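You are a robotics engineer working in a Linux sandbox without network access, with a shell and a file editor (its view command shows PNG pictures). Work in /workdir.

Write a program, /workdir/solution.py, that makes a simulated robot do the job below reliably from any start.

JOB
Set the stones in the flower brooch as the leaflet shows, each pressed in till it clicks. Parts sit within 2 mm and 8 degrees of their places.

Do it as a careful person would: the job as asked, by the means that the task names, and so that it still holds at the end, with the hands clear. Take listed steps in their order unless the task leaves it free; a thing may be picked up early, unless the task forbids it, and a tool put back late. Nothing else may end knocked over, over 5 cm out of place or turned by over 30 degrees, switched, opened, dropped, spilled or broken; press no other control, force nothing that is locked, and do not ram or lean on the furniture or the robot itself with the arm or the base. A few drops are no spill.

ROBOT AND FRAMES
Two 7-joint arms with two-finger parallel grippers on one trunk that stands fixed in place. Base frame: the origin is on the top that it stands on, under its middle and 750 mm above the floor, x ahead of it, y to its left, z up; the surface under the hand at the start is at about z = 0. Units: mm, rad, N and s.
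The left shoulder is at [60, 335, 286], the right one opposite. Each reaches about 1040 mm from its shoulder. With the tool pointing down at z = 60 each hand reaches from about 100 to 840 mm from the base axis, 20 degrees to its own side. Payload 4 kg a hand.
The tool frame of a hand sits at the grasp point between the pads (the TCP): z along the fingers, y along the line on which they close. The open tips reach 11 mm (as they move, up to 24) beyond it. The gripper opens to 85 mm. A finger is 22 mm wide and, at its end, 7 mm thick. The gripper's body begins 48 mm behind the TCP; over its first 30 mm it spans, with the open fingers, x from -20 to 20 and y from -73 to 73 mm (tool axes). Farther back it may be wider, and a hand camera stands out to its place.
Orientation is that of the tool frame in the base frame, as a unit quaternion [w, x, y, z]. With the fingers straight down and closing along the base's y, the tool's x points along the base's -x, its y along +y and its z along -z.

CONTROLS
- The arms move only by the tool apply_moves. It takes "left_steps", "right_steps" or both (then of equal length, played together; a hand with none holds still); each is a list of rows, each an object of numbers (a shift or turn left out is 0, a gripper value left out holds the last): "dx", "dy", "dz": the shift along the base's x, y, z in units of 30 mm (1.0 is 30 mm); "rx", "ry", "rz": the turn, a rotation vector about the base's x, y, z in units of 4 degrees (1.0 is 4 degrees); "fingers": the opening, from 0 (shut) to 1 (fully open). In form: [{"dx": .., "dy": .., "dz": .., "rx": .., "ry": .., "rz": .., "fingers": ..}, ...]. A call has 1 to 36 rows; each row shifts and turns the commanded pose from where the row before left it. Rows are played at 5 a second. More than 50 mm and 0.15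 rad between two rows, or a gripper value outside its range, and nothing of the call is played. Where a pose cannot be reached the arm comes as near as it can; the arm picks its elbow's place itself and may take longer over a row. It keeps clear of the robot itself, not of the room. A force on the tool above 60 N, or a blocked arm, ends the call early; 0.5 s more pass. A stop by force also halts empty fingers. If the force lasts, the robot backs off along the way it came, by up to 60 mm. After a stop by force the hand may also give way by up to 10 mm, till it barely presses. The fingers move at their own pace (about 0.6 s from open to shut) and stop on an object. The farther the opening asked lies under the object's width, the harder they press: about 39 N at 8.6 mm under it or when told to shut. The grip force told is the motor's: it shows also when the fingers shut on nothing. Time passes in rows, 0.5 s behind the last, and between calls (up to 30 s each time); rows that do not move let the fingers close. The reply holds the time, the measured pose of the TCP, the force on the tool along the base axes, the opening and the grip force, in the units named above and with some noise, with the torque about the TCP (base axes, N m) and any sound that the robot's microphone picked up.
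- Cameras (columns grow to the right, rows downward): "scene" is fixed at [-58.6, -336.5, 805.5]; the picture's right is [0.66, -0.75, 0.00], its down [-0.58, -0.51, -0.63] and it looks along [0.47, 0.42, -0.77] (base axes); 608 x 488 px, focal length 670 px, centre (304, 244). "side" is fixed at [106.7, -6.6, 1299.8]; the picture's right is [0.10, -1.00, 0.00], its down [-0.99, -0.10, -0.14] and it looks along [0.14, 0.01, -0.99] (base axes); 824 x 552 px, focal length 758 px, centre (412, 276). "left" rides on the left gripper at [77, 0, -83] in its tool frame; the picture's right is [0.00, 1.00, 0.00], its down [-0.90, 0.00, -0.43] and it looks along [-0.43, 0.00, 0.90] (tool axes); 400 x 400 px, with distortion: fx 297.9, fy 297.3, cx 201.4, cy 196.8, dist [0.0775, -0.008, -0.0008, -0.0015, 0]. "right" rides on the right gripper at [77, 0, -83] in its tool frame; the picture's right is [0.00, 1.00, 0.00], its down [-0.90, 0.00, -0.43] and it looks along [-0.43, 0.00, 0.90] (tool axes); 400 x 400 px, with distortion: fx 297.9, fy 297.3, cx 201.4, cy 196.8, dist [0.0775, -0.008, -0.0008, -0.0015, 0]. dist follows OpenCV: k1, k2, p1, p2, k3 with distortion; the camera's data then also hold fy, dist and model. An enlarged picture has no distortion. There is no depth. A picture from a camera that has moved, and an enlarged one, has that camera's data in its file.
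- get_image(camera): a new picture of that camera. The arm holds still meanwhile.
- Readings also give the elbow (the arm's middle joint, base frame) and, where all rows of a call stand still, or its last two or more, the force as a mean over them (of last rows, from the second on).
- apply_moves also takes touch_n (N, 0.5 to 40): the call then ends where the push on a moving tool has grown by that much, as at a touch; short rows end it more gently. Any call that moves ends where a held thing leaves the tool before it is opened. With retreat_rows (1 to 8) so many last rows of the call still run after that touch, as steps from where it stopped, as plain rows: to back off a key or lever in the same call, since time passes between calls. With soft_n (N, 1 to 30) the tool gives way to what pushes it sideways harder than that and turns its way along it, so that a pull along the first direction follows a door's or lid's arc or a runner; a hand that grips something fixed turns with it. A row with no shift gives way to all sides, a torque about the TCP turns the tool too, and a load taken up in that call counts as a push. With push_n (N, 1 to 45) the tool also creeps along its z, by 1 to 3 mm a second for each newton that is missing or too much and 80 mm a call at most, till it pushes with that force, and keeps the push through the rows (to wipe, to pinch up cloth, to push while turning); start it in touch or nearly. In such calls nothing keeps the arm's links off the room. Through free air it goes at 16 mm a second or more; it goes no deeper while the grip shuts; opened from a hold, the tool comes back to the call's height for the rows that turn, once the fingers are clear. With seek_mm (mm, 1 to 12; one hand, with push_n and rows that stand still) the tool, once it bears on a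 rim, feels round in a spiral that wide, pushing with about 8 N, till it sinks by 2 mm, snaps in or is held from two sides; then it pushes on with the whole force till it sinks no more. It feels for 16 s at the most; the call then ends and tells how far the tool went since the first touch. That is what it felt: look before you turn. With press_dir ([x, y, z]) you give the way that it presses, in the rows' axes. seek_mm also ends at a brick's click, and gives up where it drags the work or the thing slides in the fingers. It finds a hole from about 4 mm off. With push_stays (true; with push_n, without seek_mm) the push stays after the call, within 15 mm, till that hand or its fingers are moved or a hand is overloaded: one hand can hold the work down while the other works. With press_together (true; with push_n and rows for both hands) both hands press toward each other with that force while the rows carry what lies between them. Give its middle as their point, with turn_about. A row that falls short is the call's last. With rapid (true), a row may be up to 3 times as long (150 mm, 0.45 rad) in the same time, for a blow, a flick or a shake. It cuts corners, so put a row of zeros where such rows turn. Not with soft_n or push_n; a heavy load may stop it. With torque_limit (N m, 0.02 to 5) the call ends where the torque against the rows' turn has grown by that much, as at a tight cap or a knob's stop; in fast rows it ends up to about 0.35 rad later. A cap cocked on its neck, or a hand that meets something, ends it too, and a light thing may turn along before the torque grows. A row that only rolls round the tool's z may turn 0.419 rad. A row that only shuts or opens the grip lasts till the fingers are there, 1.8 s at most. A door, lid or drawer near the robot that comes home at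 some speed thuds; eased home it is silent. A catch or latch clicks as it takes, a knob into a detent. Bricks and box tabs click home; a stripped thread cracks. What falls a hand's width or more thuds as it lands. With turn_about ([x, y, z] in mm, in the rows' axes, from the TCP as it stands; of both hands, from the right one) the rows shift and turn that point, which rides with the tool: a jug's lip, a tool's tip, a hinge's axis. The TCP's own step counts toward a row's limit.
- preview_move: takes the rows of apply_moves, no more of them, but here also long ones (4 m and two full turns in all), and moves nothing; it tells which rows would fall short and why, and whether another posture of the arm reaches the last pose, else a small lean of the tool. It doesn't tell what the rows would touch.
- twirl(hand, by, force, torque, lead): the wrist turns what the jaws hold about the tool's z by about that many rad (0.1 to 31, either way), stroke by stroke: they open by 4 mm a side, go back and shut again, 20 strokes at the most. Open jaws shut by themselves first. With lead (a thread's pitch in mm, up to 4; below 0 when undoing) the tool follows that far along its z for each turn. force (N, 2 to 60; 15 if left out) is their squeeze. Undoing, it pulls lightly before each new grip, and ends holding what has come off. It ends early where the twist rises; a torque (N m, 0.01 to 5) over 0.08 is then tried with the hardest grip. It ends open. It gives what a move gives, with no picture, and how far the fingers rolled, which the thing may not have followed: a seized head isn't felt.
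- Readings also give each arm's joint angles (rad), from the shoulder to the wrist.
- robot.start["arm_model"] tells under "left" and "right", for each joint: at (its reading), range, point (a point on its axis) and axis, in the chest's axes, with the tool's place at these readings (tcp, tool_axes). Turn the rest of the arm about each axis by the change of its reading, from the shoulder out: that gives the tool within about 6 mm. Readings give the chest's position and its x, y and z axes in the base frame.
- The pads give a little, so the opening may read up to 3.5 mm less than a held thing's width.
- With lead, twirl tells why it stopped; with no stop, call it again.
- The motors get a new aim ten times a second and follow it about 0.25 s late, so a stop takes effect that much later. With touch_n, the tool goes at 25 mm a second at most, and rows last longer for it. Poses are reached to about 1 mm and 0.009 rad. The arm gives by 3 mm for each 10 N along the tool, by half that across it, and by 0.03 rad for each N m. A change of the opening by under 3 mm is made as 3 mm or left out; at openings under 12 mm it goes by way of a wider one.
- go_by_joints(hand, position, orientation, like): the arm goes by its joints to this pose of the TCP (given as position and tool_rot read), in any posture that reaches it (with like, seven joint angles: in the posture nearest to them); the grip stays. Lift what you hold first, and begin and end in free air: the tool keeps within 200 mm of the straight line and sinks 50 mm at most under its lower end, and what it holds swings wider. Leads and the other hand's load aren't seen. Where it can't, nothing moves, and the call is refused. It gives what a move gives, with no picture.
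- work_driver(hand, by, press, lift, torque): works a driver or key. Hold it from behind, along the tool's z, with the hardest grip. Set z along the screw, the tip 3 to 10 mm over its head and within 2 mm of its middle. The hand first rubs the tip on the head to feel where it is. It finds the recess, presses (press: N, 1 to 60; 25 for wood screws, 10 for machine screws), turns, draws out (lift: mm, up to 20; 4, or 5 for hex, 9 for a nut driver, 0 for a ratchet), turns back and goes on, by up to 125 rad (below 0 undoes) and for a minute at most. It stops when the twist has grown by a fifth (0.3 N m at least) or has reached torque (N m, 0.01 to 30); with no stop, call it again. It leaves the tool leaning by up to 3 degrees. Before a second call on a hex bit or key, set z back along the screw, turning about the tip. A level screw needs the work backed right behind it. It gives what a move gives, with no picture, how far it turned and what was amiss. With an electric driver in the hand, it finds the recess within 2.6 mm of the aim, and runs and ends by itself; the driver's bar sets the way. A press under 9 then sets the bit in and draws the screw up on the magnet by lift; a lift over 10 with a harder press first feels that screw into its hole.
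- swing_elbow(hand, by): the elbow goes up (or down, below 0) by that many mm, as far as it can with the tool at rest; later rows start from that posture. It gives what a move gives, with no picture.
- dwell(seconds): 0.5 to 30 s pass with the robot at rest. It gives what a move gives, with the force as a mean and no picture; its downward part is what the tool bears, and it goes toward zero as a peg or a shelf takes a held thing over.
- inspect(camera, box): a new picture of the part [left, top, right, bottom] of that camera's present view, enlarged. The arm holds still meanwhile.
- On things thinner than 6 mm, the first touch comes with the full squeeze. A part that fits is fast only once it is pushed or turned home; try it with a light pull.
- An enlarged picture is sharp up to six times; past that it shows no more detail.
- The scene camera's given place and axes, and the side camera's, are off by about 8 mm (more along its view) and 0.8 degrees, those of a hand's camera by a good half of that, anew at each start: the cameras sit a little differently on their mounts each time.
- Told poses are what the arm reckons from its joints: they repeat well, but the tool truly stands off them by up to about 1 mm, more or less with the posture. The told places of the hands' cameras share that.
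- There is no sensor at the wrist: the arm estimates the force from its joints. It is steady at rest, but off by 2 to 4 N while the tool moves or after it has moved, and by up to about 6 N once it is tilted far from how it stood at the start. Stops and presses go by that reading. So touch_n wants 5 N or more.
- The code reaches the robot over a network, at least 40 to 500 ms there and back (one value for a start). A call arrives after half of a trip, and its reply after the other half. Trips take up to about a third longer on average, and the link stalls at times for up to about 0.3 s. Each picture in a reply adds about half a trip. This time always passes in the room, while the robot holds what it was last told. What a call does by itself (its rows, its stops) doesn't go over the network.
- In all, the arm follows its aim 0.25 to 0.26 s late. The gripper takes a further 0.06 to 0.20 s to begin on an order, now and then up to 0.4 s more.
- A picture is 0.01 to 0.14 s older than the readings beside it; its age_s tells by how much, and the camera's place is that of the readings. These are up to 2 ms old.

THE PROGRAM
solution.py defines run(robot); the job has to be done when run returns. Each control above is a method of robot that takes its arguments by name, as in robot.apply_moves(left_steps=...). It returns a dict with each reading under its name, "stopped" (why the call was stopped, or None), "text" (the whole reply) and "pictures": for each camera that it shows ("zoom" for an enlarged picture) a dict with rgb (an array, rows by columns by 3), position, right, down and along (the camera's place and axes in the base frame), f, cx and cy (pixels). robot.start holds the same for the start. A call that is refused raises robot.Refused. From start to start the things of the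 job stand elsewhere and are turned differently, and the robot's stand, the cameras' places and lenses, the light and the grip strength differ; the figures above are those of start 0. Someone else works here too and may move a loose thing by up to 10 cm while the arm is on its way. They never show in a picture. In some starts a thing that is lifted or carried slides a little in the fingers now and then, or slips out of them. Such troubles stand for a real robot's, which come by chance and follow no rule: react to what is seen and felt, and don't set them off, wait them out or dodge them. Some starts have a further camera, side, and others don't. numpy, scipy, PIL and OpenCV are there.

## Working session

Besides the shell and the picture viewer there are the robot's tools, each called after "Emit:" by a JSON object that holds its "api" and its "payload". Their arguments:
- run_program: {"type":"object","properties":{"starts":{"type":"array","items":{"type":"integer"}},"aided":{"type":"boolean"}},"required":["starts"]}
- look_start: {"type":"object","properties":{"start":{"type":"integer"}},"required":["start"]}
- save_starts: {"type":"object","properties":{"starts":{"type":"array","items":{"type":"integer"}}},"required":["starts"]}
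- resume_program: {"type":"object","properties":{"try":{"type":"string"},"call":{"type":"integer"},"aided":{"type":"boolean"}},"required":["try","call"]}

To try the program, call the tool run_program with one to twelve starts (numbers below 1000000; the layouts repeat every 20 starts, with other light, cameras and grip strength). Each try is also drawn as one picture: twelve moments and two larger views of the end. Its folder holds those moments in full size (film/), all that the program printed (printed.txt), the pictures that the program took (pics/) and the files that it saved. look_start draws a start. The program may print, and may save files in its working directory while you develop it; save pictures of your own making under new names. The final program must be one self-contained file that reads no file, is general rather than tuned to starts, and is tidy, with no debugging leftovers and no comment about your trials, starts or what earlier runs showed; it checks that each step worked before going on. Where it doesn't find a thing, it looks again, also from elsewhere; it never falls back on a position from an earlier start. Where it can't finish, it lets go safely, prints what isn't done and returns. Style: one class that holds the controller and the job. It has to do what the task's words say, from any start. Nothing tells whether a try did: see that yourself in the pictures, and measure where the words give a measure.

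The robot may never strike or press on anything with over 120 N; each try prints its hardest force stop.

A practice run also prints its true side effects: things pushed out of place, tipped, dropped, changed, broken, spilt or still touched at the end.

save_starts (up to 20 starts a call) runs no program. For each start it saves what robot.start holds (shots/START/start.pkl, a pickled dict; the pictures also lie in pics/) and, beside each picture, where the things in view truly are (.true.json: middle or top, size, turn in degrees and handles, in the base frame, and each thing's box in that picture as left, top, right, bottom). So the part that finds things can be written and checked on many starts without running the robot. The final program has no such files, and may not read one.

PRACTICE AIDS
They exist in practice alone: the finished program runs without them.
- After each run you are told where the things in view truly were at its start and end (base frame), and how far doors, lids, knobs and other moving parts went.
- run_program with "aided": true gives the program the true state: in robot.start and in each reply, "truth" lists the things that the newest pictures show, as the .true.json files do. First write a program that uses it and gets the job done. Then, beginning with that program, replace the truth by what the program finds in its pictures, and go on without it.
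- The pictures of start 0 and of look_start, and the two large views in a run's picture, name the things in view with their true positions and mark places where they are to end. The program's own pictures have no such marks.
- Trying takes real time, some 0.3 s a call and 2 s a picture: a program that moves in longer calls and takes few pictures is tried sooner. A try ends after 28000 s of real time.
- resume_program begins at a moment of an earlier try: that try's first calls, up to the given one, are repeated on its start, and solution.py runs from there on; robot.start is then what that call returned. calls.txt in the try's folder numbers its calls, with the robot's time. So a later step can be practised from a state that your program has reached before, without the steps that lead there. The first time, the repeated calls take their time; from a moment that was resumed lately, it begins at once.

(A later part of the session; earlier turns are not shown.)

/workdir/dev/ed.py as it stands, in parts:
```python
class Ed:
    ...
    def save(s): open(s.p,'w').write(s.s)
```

Emit:
{"api": "run_program", "payload": {"starts": [200,201,202,203,204,205,206,207,208,209]}}

```text
start 200: the program ran to its end; ended at 587 s after 357 calls; force stops 0; side effects: none; picture: runs/019_start200/film.png
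truly, at the start (base frame, mm): petal stone middle [411.0, 174.0, 18.0], turned -179.0 degrees; petal stone middle [229.0, 121.0, 18.0], turned 142.0 degrees; petal stone middle [439.0, -156.0, 6.0], turned -138.0 degrees; petal stone middle [311.0, 155.0, 18.0], turned 45.0 degrees; petal stone middle [376.0, 58.0, 18.0], turned 108.0 degrees; petal stone middle [221.0, 181.0, 18.0], turned -54.0 degrees; centre stone middle [403.0, 3.0, 18.0], turned 171.0 degrees; leaf stone middle [124.0, -10.0, 6.0], turned 106.0 degrees; brooch leaflet middle [578.0, -57.0, 133.0], turned -91.0 degrees; bead hank middle [593.0, 405.0, 17.0], turned 4.0 degrees; sample bead tub middle [590.0, 450.0, 23.0], turned -86.0 degrees; bead hank middle [587.0, 495.0, 17.0], turned 4.0 degrees; brooch frame middle [286.0, -50.0, 33.0], turned -90.0 degrees; brooch work board middle [300.0, -50.0, 17.0], turned -90.0 degrees; spare tape roll middle [600.0, -570.0, 24.0], turned 90.0 degrees
truly, at the end (base frame, mm): petal stone middle [306.0, -79.0, 37.0], turned -179.0 degrees; petal stone middle [306.0, -21.0, 37.0], turned 127.0 degrees; petal stone middle [281.0, -35.0, 37.0], turned -150.0 degrees; petal stone middle [331.0, -64.0, 37.0], turned 29.0 degrees; petal stone middle [331.0, -35.0, 37.0], turned 90.0 degrees; petal stone middle [281.0, -64.0, 37.0], turned -58.0 degrees; centre stone middle [306.0, -50.0, 40.0], turned 179.0 degrees; leaf stone middle [248.0, -71.0, 37.0], turned 90.0 degrees; bead hank middle [593.0, 405.0, 17.0], turned 4.0 degrees; sample bead tub middle [590.0, 450.0, 23.0], turned -86.0 degrees; bead hank middle [587.0, 495.0, 17.0], turned 4.0 degrees

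start 201: the program ran to its end; ended at 595 s after 350 calls; force stops 0; side effects: none; picture: runs/019_start201/film.png
truly, at the start (base frame, mm): petal stone middle [409.0, 207.0, 18.0], turned 76.0 degrees; petal stone middle [268.0, 124.0, 18.0], turned -70.0 degrees; petal stone middle [324.0, -170.0, 18.0], turned -21.0 degrees; petal stone middle [409.0, 21.0, 18.0], turned 137.0 degrees; petal stone middle [445.0, 30.0, 6.0], turned -92.0 degrees; petal stone middle [270.0, 324.0, 6.0], turned -43.0 degrees; centre stone middle [356.0, 132.0, 18.0], turned -75.0 degrees; leaf stone middle [241.0, -108.0, 18.0], turned 94.0 degrees; brooch leaflet middle [577.0, 16.0, 133.0], turned -89.0 degrees; brooch frame middle [286.0, 50.0, 33.0], turned -90.0 degrees; brooch work board middle [300.0, 50.0, 17.0], turned -90.0 degrees
truly, at the end (base frame, mm): petal stone middle [283.0, 64.0, 37.0], turned 89.0 degrees; petal stone middle [308.0, 79.0, 37.0], turned -60.0 degrees; petal stone middle [308.0, 21.0, 37.0], turned -19.0 degrees; petal stone middle [283.0, 35.0, 37.0], turned 115.0 degrees; petal stone middle [333.0, 64.0, 37.0], turned -60.0 degrees; petal stone middle [333.0, 35.0, 37.0], turned 120.0 degrees; centre stone middle [308.0, 50.0, 40.0], turned -109.0 degrees; leaf stone middle [250.0, 29.0, 37.0], turned 89.0 degrees; spare tape roll middle [600.0, -470.0, 24.0], turned 90.0 degrees; bead hank middle [593.0, 505.0, 17.0], turned 4.0 degrees; pink t-shirt middle [275.0, -488.0, 26.0], its own corners (two of the hem, then the upper outer ends) [[220.0, -511.0, 6.0], [245.0, -464.0, 2.0], [284.0, -522.0, 1.0], [273.0, -342.0, 7.0]], the middle of its top edge [314.0, -450.0, 2.0], 20% lying open

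start 202: the program ran to its end; ended at 618 s after 397 calls; force stops 0; side effects: none; picture: runs/019_start202/film.png
truly, at the start (base frame, mm): petal stone middle [458.0, 117.0, 6.0], turned 106.0 degrees; petal stone middle [198.0, 84.0, 18.0], turned 103.0 degrees; petal stone middle [395.0, -125.0, 18.0], turned -165.0 degrees; petal stone middle [391.0, 88.0, 18.0], turned 131.0 degrees; petal stone middle [318.0, 121.0, 18.0], turned -20.0 degrees; petal stone middle [392.0, 247.0, 6.0], turned -112.0 degrees; centre stone middle [302.0, 82.0, 18.0], turned 123.0 degrees; leaf stone middle [212.0, -209.0, 18.0], turned -54.0 degrees; brooch leaflet middle [576.0, -7.0, 133.0], turned -90.0 degrees; bead hank middle [593.0, 405.0, 17.0], turned 4.0 degrees; brooch frame middle [286.0, -50.0, 33.0], turned -90.0 degrees; sample bead tub middle [590.0, 450.0, 23.0], turned -86.0 degrees; brooch work board middle [300.0, -50.0, 17.0], turned -90.0 degrees; bead hank middle [587.0, 495.0, 17.0], turned 4.0 degrees
truly, at the end (base frame, mm): petal stone middle [306.0, -80.0, 37.0], turned 149.0 degrees; petal stone middle [307.0, -22.0, 37.0], turned 120.0 degrees; petal stone middle [282.0, -36.0, 37.0], turned -151.0 degrees; petal stone middle [281.0, -65.0, 37.0], turned 120.0 degrees; petal stone middle [332.0, -36.0, 37.0], turned -14.0 degrees; petal stone middle [332.0, -65.0, 37.0], turned -79.0 degrees; centre stone middle [307.0, -51.0, 40.0], turned 120.0 degrees; leaf stone middle [248.0, -71.0, 37.0], turned -91.0 degrees; bead hank middle [593.0, 405.0, 17.0], turned 4.0 degrees; sample bead tub middle [590.0, 450.0, 23.0], turned -86.0 degrees; bead hank middle [587.0, 495.0, 17.0], turned 4.0 degrees

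start 203: the program ran to its end; ended at 510 s after 310 calls; force stops 0; side effects: none; picture: runs/019_start203/film.png
truly, at the start (base frame, mm): petal stone middle [373.0, 126.0, 18.0], turned 82.0 degrees; petal stone middle [275.0, -289.0, 6.0], turned -102.0 degrees; petal stone middle [337.0, -172.0, 18.0], turned 71.0 degrees; petal stone middle [327.0, -75.0, 18.0], turned 6.0 degrees; petal stone middle [279.0, -127.0, 18.0], turned 142.0 degrees; petal stone middle [318.0, 249.0, 18.0], turned -38.0 degrees; centre stone middle [266.0, 145.0, 18.0], turned 124.0 degrees; leaf stone middle [-9.0, -130.0, 6.0], turned 83.0 degrees; brooch leaflet middle [511.0, 64.0, 133.0], turned -94.0 degrees; spare tape roll middle [550.0, -520.0, 24.0], turned 90.0 degrees; brooch frame middle [236.0, 0.0, 33.0], turned -90.0 degrees; brooch work board middle [250.0, 0.0, 17.0], turned -90.0 degrees; bead hank middle [543.0, 455.0, 17.0], turned 4.0 degrees
truly, at the end (base frame, mm): petal stone middle [230.0, 14.0, 37.0], turned 90.0 degrees; petal stone middle [280.0, -15.0, 37.0], turned -91.0 degrees; petal stone middle [254.0, -29.0, 37.0], turned 59.0 degrees; petal stone middle [255.0, 29.0, 37.0], turned -30.0 degrees; petal stone middle [280.0, 14.0, 37.0], turned 150.0 degrees; petal stone middle [229.0, -15.0, 37.0], turned -60.0 degrees; centre stone middle [255.0, 0.0, 40.0], turned 119.0 degrees; leaf stone middle [196.0, -21.0, 37.0], turned 89.0 degrees; bead hank middle [543.0, 455.0, 17.0], turned 4.0 degrees; spare tape roll middle [550.0, -520.0, 24.0], turned 90.0 degrees; sample bead tub middle [540.0, 500.0, 23.0], turned -86.0 degrees; bead hank middle [537.0, 545.0, 17.0], turned 4.0 degrees

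start 204: the program ran to its end; ended at 574 s after 361 calls; force stops 0; side effects: none; picture: runs/019_start204/film.png
truly, at the start (base frame, mm): petal stone middle [272.0, -121.0, 18.0], turned 97.0 degrees; petal stone middle [144.0, 201.0, 18.0], turned 155.0 degrees; petal stone middle [236.0, 134.0, 18.0], turned -17.0 degrees; petal stone middle [289.0, -26.0, 18.0], turned -91.0 degrees; petal stone middle [324.0, 249.0, 18.0], turned 92.0 degrees; petal stone middle [286.0, 349.0, 6.0], turned 51.0 degrees; centre stone middle [299.0, 127.0, 18.0], turned 75.0 degrees; leaf stone middle [15.0, -104.0, 6.0], turned 164.0 degrees; brooch leaflet middle [515.0, 148.0, 133.0], turned -86.0 degrees; bead hank middle [543.0, 505.0, 17.0], turned 4.0 degrees; sample bead tub middle [540.0, 550.0, 23.0], turned -86.0 degrees; bead hank middle [537.0, 595.0, 17.0], turned 4.0 degrees; brooch frame middle [236.0, 50.0, 33.0], turned -90.0 degrees; brooch work board middle [250.0, 50.0, 17.0], turned -90.0 degrees
truly, at the end (base frame, mm): petal stone middle [230.0, 66.0, 37.0], turned 91.0 degrees; petal stone middle [231.0, 37.0, 37.0], turned 151.0 degrees; petal stone middle [280.0, 67.0, 37.0], turned -59.0 degrees; petal stone middle [255.0, 81.0, 37.0], turned -88.0 degrees; petal stone middle [256.0, 23.0, 37.0], turned 91.0 degrees; petal stone middle [281.0, 38.0, 37.0], turned 30.0 degrees; centre stone middle [256.0, 52.0, 40.0], turned 61.0 degrees; leaf stone middle [198.0, 29.0, 37.0], turned 91.0 degrees; brooch leaflet middle [515.0, 148.0, 133.0], turned -86.0 degrees; spare tape roll middle [550.0, -470.0, 24.0], turned 90.0 degrees; bead hank middle [543.0, 505.0, 17.0], turned 4.0 degrees; sample bead tub middle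 [540.0, 550.0, 23.0], turned -86.0 degrees

start 205: the program ran to its end; ended at 562 s after 331 calls; force stops 0; side effects: none; picture: runs/019_start205/film.png
truly, at the start (base frame, mm): petal stone middle [410.0, 38.0, 18.0], turned -43.0 degrees; petal stone middle [248.0, 147.0, 18.0], turned -99.0 degrees; petal stone middle [372.0, -16.0, 18.0], turned -84.0 degrees; petal stone middle [421.0, 166.0, 18.0], turned -130.0 degrees; petal stone middle [308.0, -61.0, 18.0], turned 12.0 degrees; petal stone middle [263.0, -145.0, 18.0], turned -107.0 degrees; centre stone middle [333.0, 248.0, 18.0], turned -29.0 degrees; leaf stone middle [216.0, -23.0, 18.0], turned 97.0 degrees; brooch leaflet middle [564.0, 28.0, 133.0], turned -91.0 degrees; brooch frame middle [286.0, 50.0, 33.0], turned -90.0 degrees; bead hank middle [593.0, 505.0, 17.0], turned 4.0 degrees; brooch work board middle [300.0, 50.0, 17.0], turned -90.0 degrees; sample bead tub middle [590.0, 550.0, 23.0], turned -86.0 degrees; bead hank middle [587.0, 595.0, 17.0], turned 4.0 degrees
truly, at the end (base frame, mm): petal stone middle [305.0, 19.0, 37.0], turned -62.0 degrees; petal stone middle [306.0, 77.0, 37.0], turned -122.0 degrees; petal stone middle [331.0, 62.0, 37.0], turned -31.0 degrees; petal stone middle [280.0, 34.0, 37.0], turned -151.0 degrees; petal stone middle [281.0, 63.0, 37.0], turned -1.0 degrees; petal stone middle [330.0, 33.0, 37.0], turned -91.0 degrees; centre stone middle [306.0, 48.0, 40.0], turned -32.0 degrees; leaf stone middle [247.0, 29.0, 37.0], turned 89.0 degrees; spare tape roll middle [600.0, -470.0, 24.0], turned 90.0 degrees; bead hank middle [593.0, 505.0, 17.0], turned 4.0 degrees; pink t-shirt middle [275.0, -488.0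, 26.0], its own corners (two of the hem, then the upper outer ends) [[220.0, -511.0, 6.0], [245.0, -464.0, 2.0], [284.0, -522.0, 1.0], [273.0, -342.0, 7.0]], the middle of its top edge [314.0, -450.0, 2.0], 20% lying open

start 206: the program ran to its end; ended at 575 s after 371 calls; force stops 0; side effects: none; picture: runs/019_start206/film.png
truly, at the start (base frame, mm): petal stone middle [304.0, 150.0, 18.0], turned 99.0 degrees; petal stone middle [181.0, -159.0, 18.0], turned -90.0 degrees; petal stone middle [443.0, -16.0, 6.0], turned 173.0 degrees; petal stone middle [326.0, -20.0, 18.0], turned 87.0 degrees; petal stone middle [320.0, -154.0, 18.0], turned -17.0 degrees; petal stone middle [334.0, 289.0, 18.0], turned 68.0 degrees; centre stone middle [411.0, 273.0, 18.0], turned -108.0 degrees; leaf stone middle [246.0, -98.0, 18.0], turned 125.0 degrees; brooch frame middle [286.0, 50.0, 33.0], turned -90.0 degrees; brooch leaflet middle [565.0, 50.0, 133.0], turned -90.0 degrees; brooch work board middle [300.0, 50.0, 17.0], turned -90.0 degrees
truly, at the end (base frame, mm): petal stone middle [333.0, 65.0, 37.0], turned 91.0 degrees; petal stone middle [283.0, 36.0, 37.0], turned -90.0 degrees; petal stone middle [282.0, 65.0, 37.0], turned -59.0 degrees; petal stone middle [307.0, 80.0, 37.0], turned 90.0 degrees; petal stone middle [308.0, 22.0, 37.0], turned -60.0 degrees; petal stone middle [333.0, 36.0, 37.0], turned 46.0 degrees; centre stone middle [308.0, 51.0, 40.0], turned -120.0 degrees; leaf stone middle [250.0, 29.0, 37.0], turned 90.0 degrees; spare tape roll middle [600.0, -470.0, 24.0], turned 90.0 degrees; bead hank middle [593.0, 505.0, 17.0], turned 4.0 degrees; pink t-shirt middle [275.0, -488.0, 26.0],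 its own corners (two of the hem, then the upper outer ends) [[220.0, -511.0, 6.0], [246.0, -464.0, 2.0], [284.0, -521.0, 1.0], [274.0, -342.0, 7.0]], the middle of its top edge [315.0, -450.0, 2.0], 20% lying open

start 207: the program ran to its end; ended at 551 s after 328 calls; force stops 0; side effects: none; picture: runs/019_start207/film.png
truly, at the start (base frame, mm): petal stone middle [344.0, -103.0, 18.0], turned 22.0 degrees; petal stone middle [148.0, 137.0, 18.0], turned -59.0 degrees; petal stone middle [301.0, -215.0, 18.0], turned -77.0 degrees; petal stone middle [349.0, -40.0, 18.0], turned -153.0 degrees; petal stone middle [360.0, -261.0, 18.0], turned 95.0 degrees; petal stone middle [286.0, 197.0, 18.0], turned -103.0 degrees; centre stone middle [338.0, 164.0, 18.0], turned 78.0 degrees; leaf stone middle [141.0, -246.0, 18.0], turned 8.0 degrees; brooch leaflet middle [520.0, -73.0, 133.0], turned -91.0 degrees; spare tape roll middle [550.0, -570.0, 24.0], turned 90.0 degrees; brooch frame middle [236.0, -50.0, 33.0], turned -90.0 degrees; pink t-shirt middle [225.0, -588.0, 26.0], its own corners (two of the hem, then the upper outer ends) [[170.0, -611.0, 6.0], [196.0, -564.0, 2.0], [234.0, -621.0, 1.0], [224.0, -442.0, 7.0]], the middle of its top edge [265.0, -550.0, 2.0], 20% lying open; brooch work board middle [250.0, -50.0, 17.0], turned -90.0 degrees
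truly, at the end (base frame, mm): petal stone middle [281.0, -38.0, 37.0], turned -2.0 degrees; petal stone middle [280.0, -67.0, 37.0], turned -61.0 degrees; petal stone middle [230.0, -37.0, 37.0], turned -62.0 degrees; petal stone middle [256.0, -23.0, 37.0], turned -151.0 degrees; petal stone middle [255.0, -81.0, 37.0], turned 90.0 degrees; petal stone middle [230.0, -66.0, 37.0], turned -121.0 degrees; centre stone middle [255.0, -52.0, 40.0], turned 88.0 degrees; leaf stone middle [197.0, -72.0, 37.0], turned -92.0 degrees; bead hank middle [543.0, 405.0, 17.0], turned 4.0 degrees; sample bead tub middle [540.0, 450.0, 23.0], turned -86.0 degrees; bead hank middle [537.0, 495.0, 17.0], turned 4.0 degrees; spare tape roll middle [550.0, -570.0, 24.0], turned 90.0 degrees

start 208: the program ran to its end; ended at 562 s after 368 calls; force stops 0; side effects: none; picture: runs/019_start208/film.png
truly, at the start (base frame, mm): petal stone middle [386.0, 122.0, 18.0], turned 46.0 degrees; petal stone middle [240.0, -32.0, 18.0], turned 53.0 degrees; petal stone middle [392.0, -197.0, 18.0], turned 133.0 degrees; petal stone middle [385.0, 40.0, 18.0], turned 36.0 degrees; petal stone middle [323.0, -202.0, 18.0], turned -117.0 degrees; petal stone middle [216.0, 122.0, 18.0], turned 27.0 degrees; centre stone middle [422.0, 82.0, 18.0], turned -19.0 degrees; leaf stone middle [108.0, -84.0, 6.0], turned 14.0 degrees; brooch leaflet middle [558.0, -162.0, 133.0], turned -87.0 degrees; brooch frame middle [286.0, -100.0, 33.0], turned -90.0 degrees; brooch work board middle [300.0, -100.0, 17.0], turned -90.0 degrees; spare tape roll middle [600.0, -620.0, 24.0], turned 90.0 degrees
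truly, at the end (base frame, mm): petal stone middle [305.0, -130.0, 37.0], turned 59.0 degrees; petal stone middle [305.0, -72.0, 37.0], turned 60.0 degrees; petal stone middle [280.0, -86.0, 37.0], turned 150.0 degrees; petal stone middle [280.0, -115.0, 37.0], turned 30.0 degrees; petal stone middle [330.0, -87.0, 37.0], turned -121.0 degrees; petal stone middle [330.0, -116.0, 37.0], turned 29.0 degrees; centre stone middle [305.0, -101.0, 40.0], turned -1.0 degrees; leaf stone middle [247.0, -122.0, 37.0], turned 88.0 degrees; brooch leaflet middle [558.0, -162.0, 133.0], turned -87.0 degrees; bead hank middle [593.0, 355.0, 17.0], turned 4.0 degrees; bead hank middle [587.0, 445.0, 17.0], turned 4.0 degrees; sample bead tub middle [590.0, 400.0, 23.0], turned -86.0 degrees

start 209: the program ran to its end; ended at 739 s after 434 calls; force stops 0; side effects: none; picture: runs/019_start209/film.png
truly, at the start (base frame, mm): petal stone middle [453.0, 105.0, 6.0], turned -105.0 degrees; petal stone middle [272.0, -24.0, 18.0], turned -26.0 degrees; petal stone middle [344.0, -172.0, 18.0], turned 178.0 degrees; petal stone middle [457.0, 140.0, 7.0], turned 37.0 degrees; petal stone middle [397.0, -10.0, 18.0], turned 36.0 degrees; petal stone middle [302.0, 283.0, 18.0], turned 2.0 degrees; centre stone middle [291.0, 166.0, 18.0], turned 12.0 degrees; leaf stone middle [213.0, -96.0, 18.0], turned -47.0 degrees; brooch leaflet middle [561.0, -34.0, 133.0], turned -90.0 degrees; brooch frame middle [286.0, 50.0, 33.0], turned -90.0 degrees; brooch work board middle [300.0, 50.0, 17.0], turned -90.0 degrees; spare tape roll middle [600.0, -470.0, 24.0], turned 90.0 degrees; pink t-shirt middle [275.0, -488.0, 26.0], its own corners (two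 of the hem, then the upper outer ends) [[220.0, -511.0, 6.0], [246.0, -464.0, 2.0], [284.0, -521.0, 1.0], [274.0, -342.0, 7.0]], the middle of its top edge [315.0, -450.0, 2.0], 20% lying open
truly, at the end (base frame, mm): petal stone middle [282.0, 65.0, 37.0], turned -120.0 degrees; petal stone middle [308.0, 80.0, 37.0], turned 149.0 degrees; petal stone middle [308.0, 22.0, 37.0], turned 179.0 degrees; petal stone middle [282.0, 36.0, 37.0], turned 91.0 degrees; petal stone middle [333.0, 65.0, 37.0], turned 30.0 degrees; petal stone middle [333.0, 36.0, 37.0], turned 0.0 degrees; centre stone middle [308.0, 51.0, 40.0], turned 0.0 degrees; leaf stone middle [250.0, 30.0, 37.0], turned -90.0 degrees; spare tape roll middle [600.0, -470.0, 24.0], turned 90.0 degrees; bead hank middle [593.0, 505.0, 17.0], turned 4.0 degrees; pink t-shirt middle [275.0, -488.0, 26.0], its own corners (two of the hem, then the upper outer ends) [[220.0, -511.0, 6.0], [246.0, -464.0, 2.0], [284.0, -521.0, 1.0], [274.0, -342.0, 7.0]], the middle of its top edge [315.0, -450.0, 2.0], 20% lying open
```

```bash
cd /workdir/runs; ls 019_start200; for d in 019_start20*; do echo "$d printed=$(wc -c < $d/printed.txt) pics=$(ls $d/pics | wc -l)"; done; sed -n 60,110p 019_start200/calls.txt | cut -c1-220; ls 019_start200/film; ls 019_start200/pics | tail -8
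```

```text
calls.txt
film
film.png
pics
printed.txt
solution.py
019_start200 printed=0 pics=184
019_start201 printed=0 pics=180
019_start202 printed=0 pics=200
019_start203 printed=0 pics=160
019_start204 printed=0 pics=184
019_start205 printed=0 pics=174
019_start206 printed=0 pics=192
019_start207 printed=0 pics=168
019_start208 printed=0 pics=190
019_start209 printed=0 pics=218
60 84.0 s apply_moves
61 90.1 s apply_moves
62 90.3 s inspect
63 93.0 s apply_moves
64 93.2 s inspect
65 93.8 s preview_move
66 96.8 s apply_moves
67 98.5 s apply_moves
68 98.7 s inspect
69 99.0 s inspect
70 101.1 s apply_moves
71 101.3 s inspect
72 104.3 s preview_move
73 105.6 s apply_moves
74 107.7 s apply_moves
75 107.9 s inspect
76 110.7 s apply_moves
77 112.1 s apply_moves
78 113.8 s apply_moves
79 115.9 s apply_moves
80 116.1 s inspect
81 116.4 s inspect
82 117.8 s apply_moves
83 119.6 s apply_moves
84 122.5 s apply_moves
85 123.7 s apply_moves
86 125.5 s apply_moves
87 125.6 s inspect
88 127.2 s apply_moves
89 128.5 s apply_moves
90 130.4 s apply_moves
91 134.4 s apply_moves
92 135.7 s apply_moves
93 136.9 s apply_moves
94 137.1 s preview_move
95 141.0 s apply_moves
96 141.4 s preview_move
97 144.4 s apply_moves
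98 146.1 s apply_moves
99 146.3 s inspect
100 146.6 s inspect
101 148.7 s apply_moves
102 148.9 s inspect
103 153.5 s preview_move
104 155.0 s apply_moves
105 159.5 s apply_moves
106 159.7 s inspect
107 162.4 s apply_moves
108 163.8 s apply_moves
109 165.4 s apply_moves
110 167.9 s apply_moves
00_0s.png
01_25s.png
02_54s.png
03_90s.png
04_118s.png
05_154s.png
06_191s.png
07_239s.png
08_298s.png
09_389s.png
10_485s.png
11_587s.png
379_zoom.json
379_zoom.png
384_zoom.json
384_zoom.png
385_zoom.json
385_zoom.png
391_zoom.json
391_zoom.png
```

View /workdir/runs/019_start209/film.png

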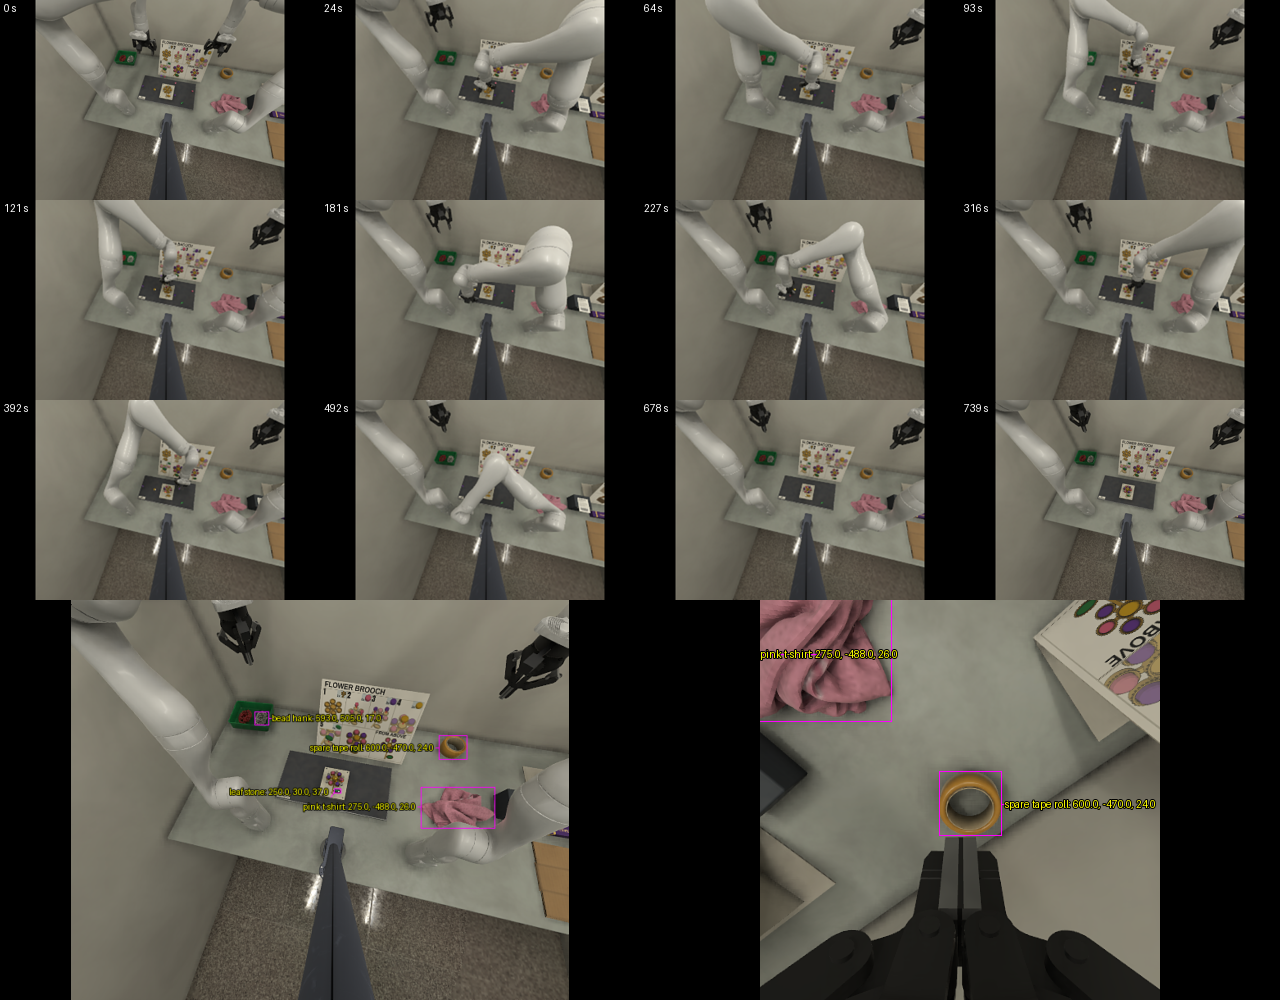

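```bash
cd /workdir/dev; cat > ends.py <<'E'
import sys,glob,json,numpy as np,cv2
from PIL import Image,ImageDraw
dirs=sorted(glob.glob('../runs/'+sys.argv[1]+'_start*'))
tiles=[]
for d in dirs:
    z=sorted(glob.glob(d+'/pics/*_zoom.png'),key=lambda p:int(p.split('/')[-1].split('_')[0]))
    t=Image.new('RGB',(480,320))
    t.paste(Image.open(z[-3]).convert('RGB').resize((320,320)),(0,0))
    t.paste(Image.open(z[-1]).convert('RGB').resize((160,160)),(320,0))
    f=Image.open(sorted(glob.glob(d+'/film/*.png'))[-1]).convert('RGB')
    t.paste(f.resize((160,160)),(320,160))
    ImageDraw.Draw(t).text((4,4),d.split('/')[-1],fill=(255,255,0))
    tiles.append(t)
n=3
im=Image.new('RGB',(480*n,320*((len(tiles)+n-1)//n)))
for i,t in enumerate(tiles): im.paste(t,(480*(i%n),320*(i//n)))
im.save('v.png')
E
python ends.py 019
```

```text
(no output)
```

View /workdir/dev/v.png

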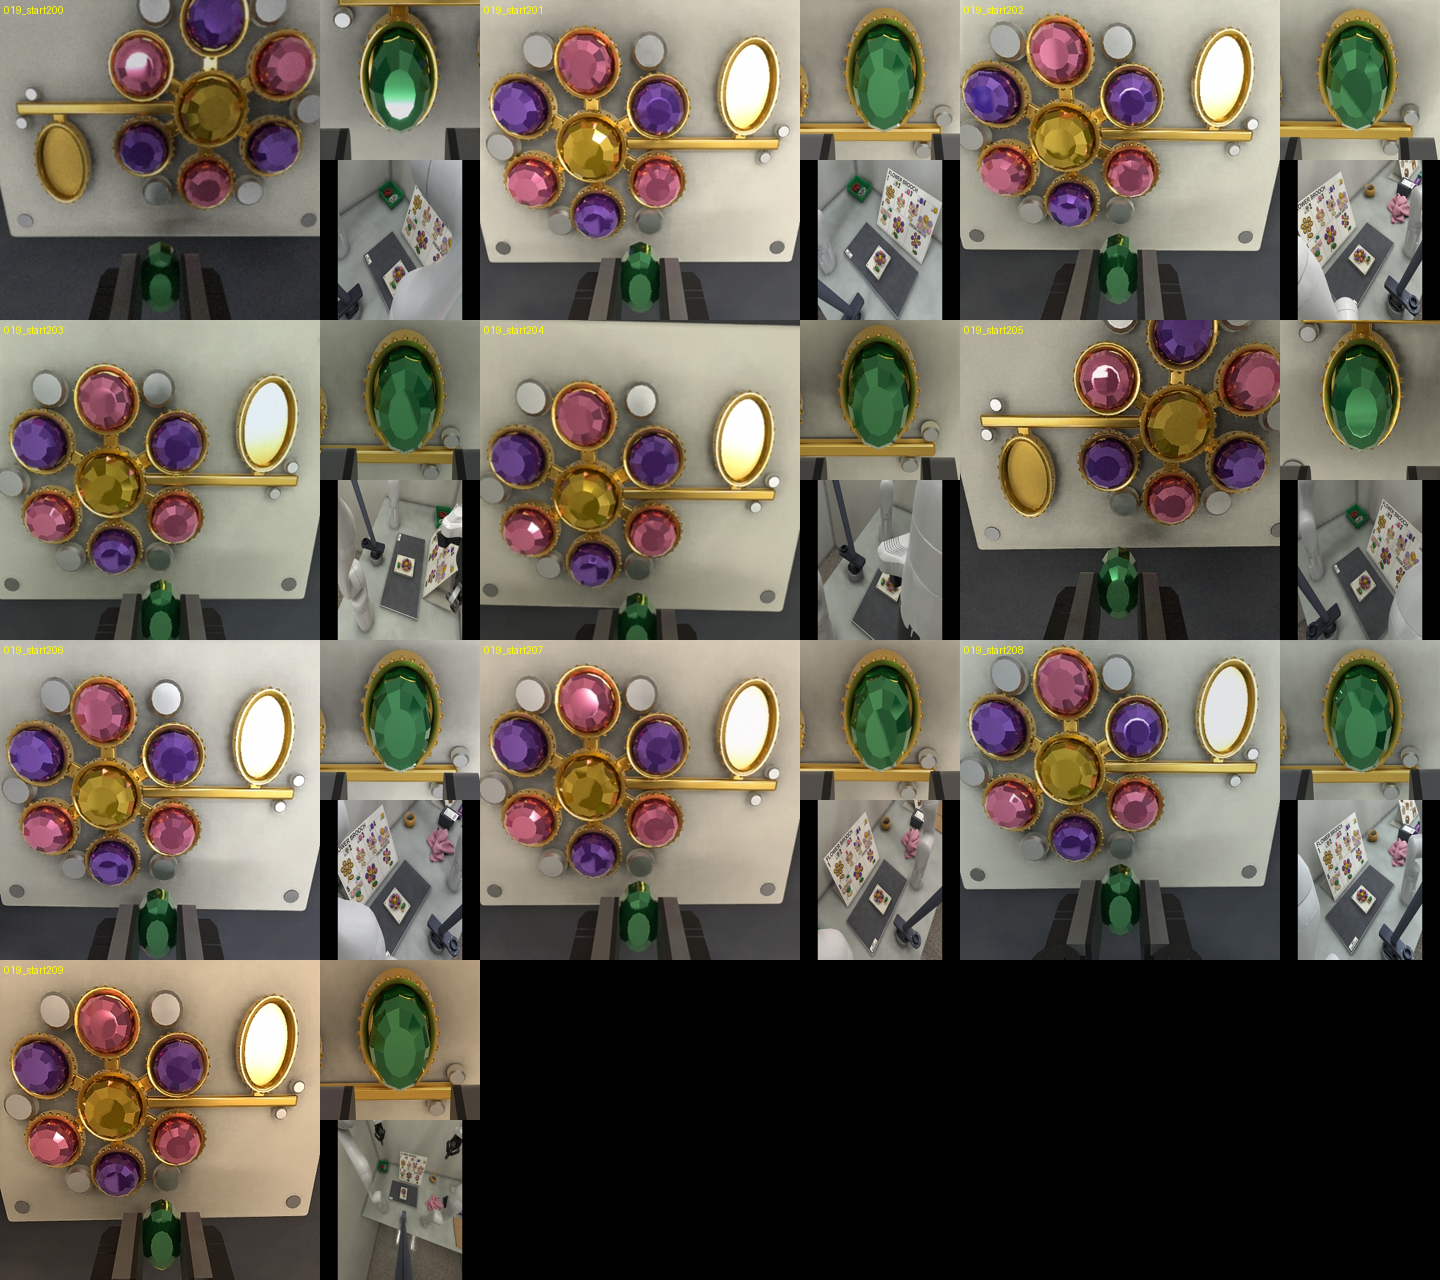

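Emit:
{"api": "run_program", "payload": {"starts": [210,211,212,213,214,215,216,217,218,219]}}

```text
start 210: the program ran to its end; ended at 495 s after 313 calls; force stops 0; side effects: none; picture: runs/020_start210/film.png
truly, at the start (base frame, mm): petal stone middle [350.0, -23.0, 18.0], turned -22.0 degrees; petal stone middle [250.0, -65.0, 18.0], turned -90.0 degrees; petal stone middle [386.0, 116.0, 18.0], turned 155.0 degrees; petal stone middle [425.0, 153.0, 18.0], turned -28.0 degrees; petal stone middle [312.0, -55.0, 18.0], turned 177.0 degrees; petal stone middle [188.0, 217.0, 18.0], turned -131.0 degrees; centre stone middle [278.0, 245.0, 18.0], turned 61.0 degrees; leaf stone middle [172.0, -141.0, 18.0], turned -109.0 degrees; brooch leaflet middle [556.0, 80.0, 133.0], turned -89.0 degrees; brooch frame middle [286.0, 50.0, 33.0], turned -90.0 degrees; brooch work board middle [300.0, 50.0, 17.0], turned -90.0 degrees; bead hank middle [593.0, 505.0, 17.0], turned 4.0 degrees; sample bead tub middle [590.0, 550.0, 23.0], turned -86.0 degrees; bead hank middle [587.0, 595.0, 17.0], turned 4.0 degrees
truly, at the end (base frame, mm): petal stone middle [333.0, 65.0, 37.0], turned 60.0 degrees; petal stone middle [307.0, 80.0, 37.0], turned -105.0 degrees; petal stone middle [308.0, 22.0, 37.0], turned 110.0 degrees; petal stone middle [283.0, 36.0, 37.0], turned -47.0 degrees; petal stone middle [282.0, 65.0, 37.0], turned 180.0 degrees; petal stone middle [333.0, 36.0, 37.0], turned -120.0 degrees; centre stone middle [308.0, 51.0, 40.0], turned 49.0 degrees; leaf stone middle [250.0, 29.0, 37.0], turned -90.0 degrees; spare tape roll middle [600.0, -470.0, 24.0], turned 90.0 degrees; bead hank middle [593.0, 505.0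, 17.0], turned 4.0 degrees; pink t-shirt middle [275.0, -488.0, 26.0], its own corners (two of the hem, then the upper outer ends) [[220.0, -511.0, 6.0], [245.0, -464.0, 2.0], [284.0, -522.0, 1.0], [273.0, -342.0, 7.0]], the middle of its top edge [314.0, -450.0, 2.0], 20% lying open

start 211: the program ran to its end; ended at 542 s after 341 calls; force stops 0; side effects: none; picture: runs/020_start211/film.png
truly, at the start (base frame, mm): petal stone middle [363.0, 14.0, 18.0], turned 41.0 degrees; petal stone middle [163.0, -27.0, 18.0], turned -178.0 degrees; petal stone middle [288.0, -221.0, 18.0], turned -43.0 degrees; petal stone middle [359.0, -160.0, 18.0], turned -15.0 degrees; petal stone middle [330.0, -35.0, 18.0], turned 25.0 degrees; petal stone middle [146.0, 5.0, 18.0], turned 87.0 degrees; centre stone middle [239.0, 72.0, 18.0], turned -116.0 degrees; leaf stone middle [38.0, -148.0, 6.0], turned -165.0 degrees; brooch leaflet middle [504.0, -46.0, 133.0], turned -88.0 degrees; brooch frame middle [236.0, -100.0, 33.0], turned -90.0 degrees; brooch work board middle [250.0, -100.0, 17.0], turned -90.0 degrees; spare tape roll middle [550.0, -620.0, 24.0], turned 90.0 degrees
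truly, at the end (base frame, mm): petal stone middle [257.0, -129.0, 37.0], turned 61.0 degrees; petal stone middle [257.0, -71.0, 37.0], turned -180.0 degrees; petal stone middle [232.0, -85.0, 37.0], turned -58.0 degrees; petal stone middle [232.0, -114.0, 37.0], turned -29.0 degrees; petal stone middle [282.0, -85.0, 37.0], turned 31.0 degrees; petal stone middle [282.0, -114.0, 37.0], turned 90.0 degrees; centre stone middle [257.0, -100.0, 40.0], turned -120.0 degrees; leaf stone middle [199.0, -121.0, 37.0], turned -90.0 degrees; bead hank middle [543.0, 355.0, 17.0], turned 4.0 degrees; sample bead tub middle [540.0, 400.0, 23.0], turned -86.0 degrees; bead hank middle [537.0, 445.0, 17.0], turned 4.0 degrees

start 212: the program ran to its end; ended at 579 s after 425 calls; force stops 0; side effects: none; picture: runs/020_start212/film.png
truly, at the start (base frame, mm): petal stone middle [377.0, -66.0, 18.0], turned -19.0 degrees; petal stone middle [351.0, -286.0, 18.0], turned -39.0 degrees; petal stone middle [379.0, 17.0, 18.0], turned 167.0 degrees; petal stone middle [295.0, 135.0, 18.0], turned -90.0 degrees; petal stone middle [413.0, -188.0, 18.0], turned 17.0 degrees; petal stone middle [260.0, 62.0, 18.0], turned -105.0 degrees; centre stone middle [329.0, 31.0, 18.0], turned 46.0 degrees; leaf stone middle [198.0, -38.0, 18.0], turned 176.0 degrees; brooch leaflet middle [553.0, -165.0, 133.0], turned -89.0 degrees; brooch frame middle [286.0, -50.0, 33.0], turned -90.0 degrees; brooch work board middle [300.0, -50.0, 17.0], turned -90.0 degrees; bead hank middle [593.0, 405.0, 17.0], turned 4.0 degrees; sample bead tub middle [590.0, 450.0, 23.0], turned -86.0 degrees
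truly, at the end (base frame, mm): petal stone middle [330.0, -35.0, 37.0], turned -30.0 degrees; petal stone middle [330.0, -64.0, 37.0], turned -30.0 degrees; petal stone middle [280.0, -35.0, 37.0], turned -90.0 degrees; petal stone middle [279.0, -64.0, 37.0], turned -90.0 degrees; petal stone middle [305.0, -79.0, 37.0], turned 0.0 degrees; petal stone middle [305.0, -21.0, 37.0], turned -89.0 degrees; centre stone middle [329.0, 31.0, 18.0], turned 46.0 degrees; leaf stone middle [198.0, -38.0, 18.0], turned 176.0 degrees; brooch leaflet middle [553.0, -165.0, 133.0], turned -89.0 degrees; bead hank middle [593.0, 405.0, 17.0], turned 4.0 degrees; sample bead tub middle [590.0, 450.0, 23.0], turned -86.0 degrees; bead hank middle [587.0, 495.0, 17.0], turned 4.0 degrees
Not done: a amber stone would not go into its setting. Still to be set: amber, green.

start 213: the program ran to its end; ended at 551 s after 341 calls; force stops 0; side effects: none; picture: runs/020_start213/film.png
truly, at the start (base frame, mm): petal stone middle [364.0, -19.0, 18.0], turned 164.0 degrees; petal stone middle [178.0, -220.0, 6.0], turned 118.0 degrees; petal stone middle [436.0, -86.0, 9.0], turned -90.0 degrees; petal stone middle [293.0, 201.0, 18.0], turned 91.0 degrees; petal stone middle [360.0, -148.0, 18.0], turned 33.0 degrees; petal stone middle [223.0, -156.0, 18.0], turned 50.0 degrees; centre stone middle [399.0, 181.0, 18.0], turned 164.0 degrees; leaf stone middle [157.0, -148.0, 8.0], turned 111.0 degrees; brooch leaflet middle [567.0, 84.0, 133.0], turned -91.0 degrees; bead hank middle [593.0, 505.0, 17.0], turned 4.0 degrees; brooch frame middle [286.0, 50.0, 33.0], turned -90.0 degrees; brooch work board middle [300.0, 50.0, 17.0], turned -90.0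 degrees; sample bead tub middle [590.0, 550.0, 23.0], turned -86.0 degrees
truly, at the end (base frame, mm): petal stone middle [331.0, 64.0, 37.0], turned -120.0 degrees; petal stone middle [331.0, 35.0, 37.0], turned 150.0 degrees; petal stone middle [281.0, 65.0, 37.0], turned -90.0 degrees; petal stone middle [306.0, 79.0, 37.0], turned 89.0 degrees; petal stone middle [306.0, 21.0, 37.0], turned 29.0 degrees; petal stone middle [281.0, 36.0, 37.0], turned 29.0 degrees; centre stone middle [306.0, 50.0, 40.0], turned 180.0 degrees; leaf stone middle [248.0, 29.0, 37.0], turned 90.0 degrees; spare tape roll middle [600.0, -470.0, 24.0], turned 90.0 degrees; bead hank middle [593.0, 505.0, 17.0], turned 4.0 degrees; pink t-shirt middle [275.0, -488.0, 26.0], its own corners (two of the hem, then the upper outer ends) [[220.0, -511.0, 6.0], [246.0, -464.0, 2.0], [284.0, -521.0, 1.0], [274.0, -342.0, 7.0]], the middle of its top edge [315.0, -450.0, 2.0], 20% lying open

start 214: the program ran to its end; ended at 682 s after 347 calls; force stops 0; side effects: none; picture: runs/020_start214/film.png
truly, at the start (base frame, mm): petal stone middle [421.0, -6.0, 18.0], turned 94.0 degrees; petal stone middle [240.0, -230.0, 6.0], turned 98.0 degrees; petal stone middle [382.0, -29.0, 18.0], turned 125.0 degrees; petal stone middle [303.0, -60.0, 18.0], turned -49.0 degrees; petal stone middle [400.0, 79.0, 18.0], turned 11.0 degrees; petal stone middle [195.0, 117.0, 18.0], turned -157.0 degrees; centre stone middle [280.0, 242.0, 18.0], turned -110.0 degrees; leaf stone middle [196.0, -77.0, 18.0], turned 25.0 degrees; brooch leaflet middle [555.0, 116.0, 133.0], turned -87.0 degrees; brooch frame middle [286.0, 50.0, 33.0], turned -90.0 degrees; brooch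 work board middle [300.0, 50.0, 17.0], turned -90.0 degrees
truly, at the end (base frame, mm): petal stone middle [306.0, 23.0, 37.0], turned 92.0 degrees; petal stone middle [331.0, 38.0, 37.0], turned 128.0 degrees; petal stone middle [280.0, 66.0, 37.0], turned 122.0 degrees; petal stone middle [304.0, 81.0, 37.0], turned -29.0 degrees; petal stone middle [330.0, 67.0, 37.0], turned 32.0 degrees; petal stone middle [281.0, 37.0, 37.0], turned -152.0 degrees; centre stone middle [305.0, 52.0, 40.0], turned -99.0 degrees; leaf stone middle [248.0, 29.0, 37.0], turned 91.0 degrees; spare tape roll middle [600.0, -470.0, 24.0], turned 90.0 degrees; brooch leaflet middle [555.0, 116.0, 133.0], turned -87.0 degrees; bead hank middle [593.0, 505.0, 17.0], turned 4.0 degrees; pink t-shirt middle [275.0, -488.0, 26.0], its own corners (two of the hem, then the upper outer ends) [[220.0, -511.0, 6.0], [245.0, -464.0, 2.0], [284.0, -522.0, 1.0], [273.0, -342.0, 7.0]], the middle of its top edge [314.0, -450.0, 2.0], 20% lying open

start 215: the program ran to its end; ended at 720 s after 441 calls; force stops 0; side effects: none; picture: runs/020_start215/film.png
truly, at the start (base frame, mm): petal stone middle [323.0, 174.0, 18.0], turned -21.0 degrees; petal stone middle [261.0, 134.0, 18.0], turned -82.0 degrees; petal stone middle [394.0, -219.0, 18.0], turned -78.0 degrees; petal stone middle [290.0, -172.0, 18.0], turned -37.0 degrees; petal stone middle [392.0, -29.0, 18.0], turned 28.0 degrees; petal stone middle [408.0, 227.0, 6.0], turned 42.0 degrees; centre stone middle [280.0, 27.0, 18.0], turned 106.0 degrees; leaf stone middle [204.0, -196.0, 18.0], turned 86.0 degrees; brooch leaflet middle [552.0, -99.0, 133.0], turned -89.0 degrees; brooch frame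 middle [286.0, -50.0, 33.0], turned -90.0 degrees; brooch work board middle [300.0, -50.0, 17.0], turned -90.0 degrees; bead hank middle [593.0, 405.0, 17.0], turned 4.0 degrees; sample bead tub middle [590.0, 450.0, 23.0], turned -86.0 degrees
truly, at the end (base frame, mm): petal stone middle [308.0, -78.0, 37.0], turned 0.0 degrees; petal stone middle [282.0, -64.0, 37.0], turned -89.0 degrees; petal stone middle [282.0, -35.0, 37.0], turned -71.0 degrees; petal stone middle [307.0, -20.0, 37.0], turned -29.0 degrees; petal stone middle [332.0, -35.0, 37.0], turned 1.0 degrees; petal stone middle [333.0, -64.0, 37.0], turned 30.0 degrees; centre stone middle [307.0, -49.0, 40.0], turned 179.0 degrees; leaf stone middle [250.0, -71.0, 37.0], turned 90.0 degrees; bead hank middle [593.0, 405.0, 17.0], turned 4.0 degrees; sample bead tub middle [590.0, 450.0, 23.0], turned -86.0 degrees; bead hank middle [587.0, 495.0, 17.0], turned 4.0 degrees; brooch leaflet middle [552.0, -99.0, 133.0], turned -89.0 degrees

start 216: the program ran to its end; ended at 521 s after 320 calls; force stops 0; side effects: none; picture: runs/020_start216/film.png
truly, at the start (base frame, mm): petal stone middle [407.0, 118.0, 18.0], turned 95.0 degrees; petal stone middle [420.0, -343.0, 6.0], turned 2.0 degrees; petal stone middle [392.0, 36.0, 18.0], turned -56.0 degrees; petal stone middle [444.0, 6.0, 6.0], turned 31.0 degrees; petal stone middle [318.0, -127.0, 18.0], turned -24.0 degrees; petal stone middle [171.0, 28.0, 18.0], turned -180.0 degrees; centre stone middle [277.0, -147.0, 18.0], turned 140.0 degrees; leaf stone middle [187.0, -211.0, 18.0], turned 128.0 degrees; brooch leaflet middle [577.0, 33.0, 133.0], turned -90.0 degrees; brooch frame middle [286.0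, -50.0, 33.0], turned -90.0 degrees; brooch work board middle [300.0, -50.0, 17.0], turned -90.0 degrees
truly, at the end (base frame, mm): petal stone middle [281.0, -35.0, 37.0], turned 90.0 degrees; petal stone middle [331.0, -64.0, 37.0], turned 0.0 degrees; petal stone middle [306.0, -79.0, 37.0], turned -59.0 degrees; petal stone middle [281.0, -64.0, 37.0], turned -119.0 degrees; petal stone middle [331.0, -35.0, 37.0], turned -90.0 degrees; petal stone middle [306.0, -21.0, 37.0], turned 176.0 degrees; centre stone middle [306.0, -50.0, 40.0], turned 150.0 degrees; leaf stone middle [248.0, -71.0, 37.0], turned 90.0 degrees; bead hank middle [593.0, 405.0, 17.0], turned 4.0 degrees; sample bead tub middle [590.0, 450.0, 23.0], turned -86.0 degrees; bead hank middle [587.0, 495.0, 17.0], turned 4.0 degrees

start 217: the program ran to its end; ended at 567 s after 341 calls; force stops 0; side effects: none; picture: runs/020_start217/film.png
truly, at the start (base frame, mm): petal stone middle [353.0, -220.0, 18.0], turned 131.0 degrees; petal stone middle [142.0, 80.0, 18.0], turned -47.0 degrees; petal stone middle [286.0, -246.0, 18.0], turned -70.0 degrees; petal stone middle [295.0, -125.0, 18.0], turned -174.0 degrees; petal stone middle [373.0, 16.0, 18.0], turned -151.0 degrees; petal stone middle [93.0, 2.0, 8.0], turned 163.0 degrees; centre stone middle [353.0, 61.0, 18.0], turned 126.0 degrees; leaf stone middle [153.0, -170.0, 18.0], turned -92.0 degrees; brooch leaflet middle [510.0, -8.0, 133.0], turned -86.0 degrees; brooch frame middle [236.0, -50.0, 33.0], turned -90.0 degrees; spare tape roll middle [550.0, -570.0, 24.0], turned 90.0 degrees; brooch work board middle [250.0, -50.0, 17.0], turned -90.0 degrees
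truly, at the end (base frame, mm): petal stone middle [232.0, -35.0, 37.0], turned 121.0 degrees; petal stone middle [283.0, -64.0, 37.0], turned -60.0 degrees; petal stone middle [258.0, -78.0, 37.0], turned -120.0 degrees; petal stone middle [257.0, -20.0, 37.0], turned 1.0 degrees; petal stone middle [283.0, -35.0, 37.0], turned -150.0 degrees; petal stone middle [233.0, -64.0, 37.0], turned 61.0 degrees; centre stone middle [258.0, -49.0, 40.0], turned 120.0 degrees; leaf stone middle [200.0, -71.0, 37.0], turned -91.0 degrees; bead hank middle [543.0, 405.0, 17.0], turned 4.0 degrees; sample bead tub middle [540.0, 450.0, 23.0], turned -86.0 degrees; bead hank middle [537.0, 495.0, 17.0], turned 4.0 degrees; spare tape roll middle [550.0, -570.0, 24.0], turned 90.0 degrees

start 218: the program ran to its end; ended at 549 s after 326 calls; force stops 0; side effects: none; picture: runs/020_start218/film.png
truly, at the start (base frame, mm): petal stone middle [257.0, -165.0, 18.0], turned 136.0 degrees; petal stone middle [159.0, -170.0, 18.0], turned 46.0 degrees; petal stone middle [256.0, 80.0, 18.0], turned -13.0 degrees; petal stone middle [311.0, 201.0, 18.0], turned 33.0 degrees; petal stone middle [316.0, -165.0, 18.0], turned -169.0 degrees; petal stone middle [87.0, 46.0, 18.0], turned -31.0 degrees; centre stone middle [321.0, 126.0, 18.0], turned -50.0 degrees; leaf stone middle [91.0, -2.0, 18.0], turned 20.0 degrees; brooch leaflet middle [474.0, -19.0, 133.0], turned -87.0 degrees; brooch frame middle [186.0, 0.0, 33.0], turned -90.0 degrees; brooch work board middle [200.0, 0.0, 17.0], turned -90.0 degrees
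truly, at the end (base frame, mm): petal stone middle [181.0, 16.0, 37.0], turned 122.0 degrees; petal stone middle [181.0, -13.0, 37.0], turned 61.0 degrees; petal stone middle [231.0, 17.0, 37.0], turned -48.0 degrees; petal stone middle [232.0, -12.0, 37.0], turned 29.0 degrees; petal stone middle [207.0, -27.0, 37.0], turned -148.0 degrees; petal stone middle [206.0, 31.0, 37.0], turned 1.0 degrees; centre stone middle [206.0, 2.0, 40.0], turned -59.0 degrees; leaf stone middle [149.0, -21.0, 37.0], turned -89.0 degrees; bead hank middle [493.0, 455.0, 17.0], turned 4.0 degrees; spare tape roll middle [500.0, -520.0, 24.0], turned 90.0 degrees; sample bead tub middle [490.0, 500.0, 23.0], turned -86.0 degrees; bead hank middle [487.0, 545.0, 17.0], turned 4.0 degrees

start 219: the program ran to its end; ended at 607 s after 350 calls; force stops 0; side effects: none; picture: runs/020_start219/film.png
truly, at the start (base frame, mm): petal stone middle [392.0, -227.0, 6.0], turned 8.0 degrees; petal stone middle [212.0, -132.0, 18.0], turned -84.0 degrees; petal stone middle [390.0, -63.0, 6.0], turned 143.0 degrees; petal stone middle [346.0, -34.0, 18.0], turned 129.0 degrees; petal stone middle [354.0, -133.0, 18.0], turned 146.0 degrees; petal stone middle [215.0, 42.0, 18.0], turned -95.0 degrees; centre stone middle [259.0, 94.0, 18.0], turned 143.0 degrees; leaf stone middle [131.0, -76.0, 18.0], turned -159.0 degrees; brooch leaflet middle [530.0, -72.0, 133.0], turned -89.0 degrees; brooch frame middle [236.0, -50.0, 33.0], turned -90.0 degrees; brooch work board middle [250.0, -50.0, 17.0], turned -90.0 degrees
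truly, at the end (base frame, mm): petal stone middle [255.0, -77.0, 37.0], turned 91.0 degrees; petal stone middle [254.0, -19.0, 37.0], turned -89.0 degrees; petal stone middle [229.0, -34.0, 37.0], turned -179.0 degrees; petal stone middle [280.0, -62.0, 37.0], turned 123.0 degrees; petal stone middle [279.0, -33.0, 37.0], turned 152.0 degrees; petal stone middle [230.0, -63.0, 37.0], turned -90.0 degrees; centre stone middle [254.0, -48.0, 40.0], turned 152.0 degrees; leaf stone middle [197.0, -70.0, 37.0], turned -89.0 degrees; bead hank middle [543.0, 405.0, 17.0], turned 4.0 degrees; sample bead tub middle [540.0, 450.0, 23.0], turned -86.0 degrees; bead hank middle [537.0, 495.0, 17.0], turned 4.0 degrees; spare tape roll middle [550.0, -570.0, 24.0], turned 90.0 degrees
```

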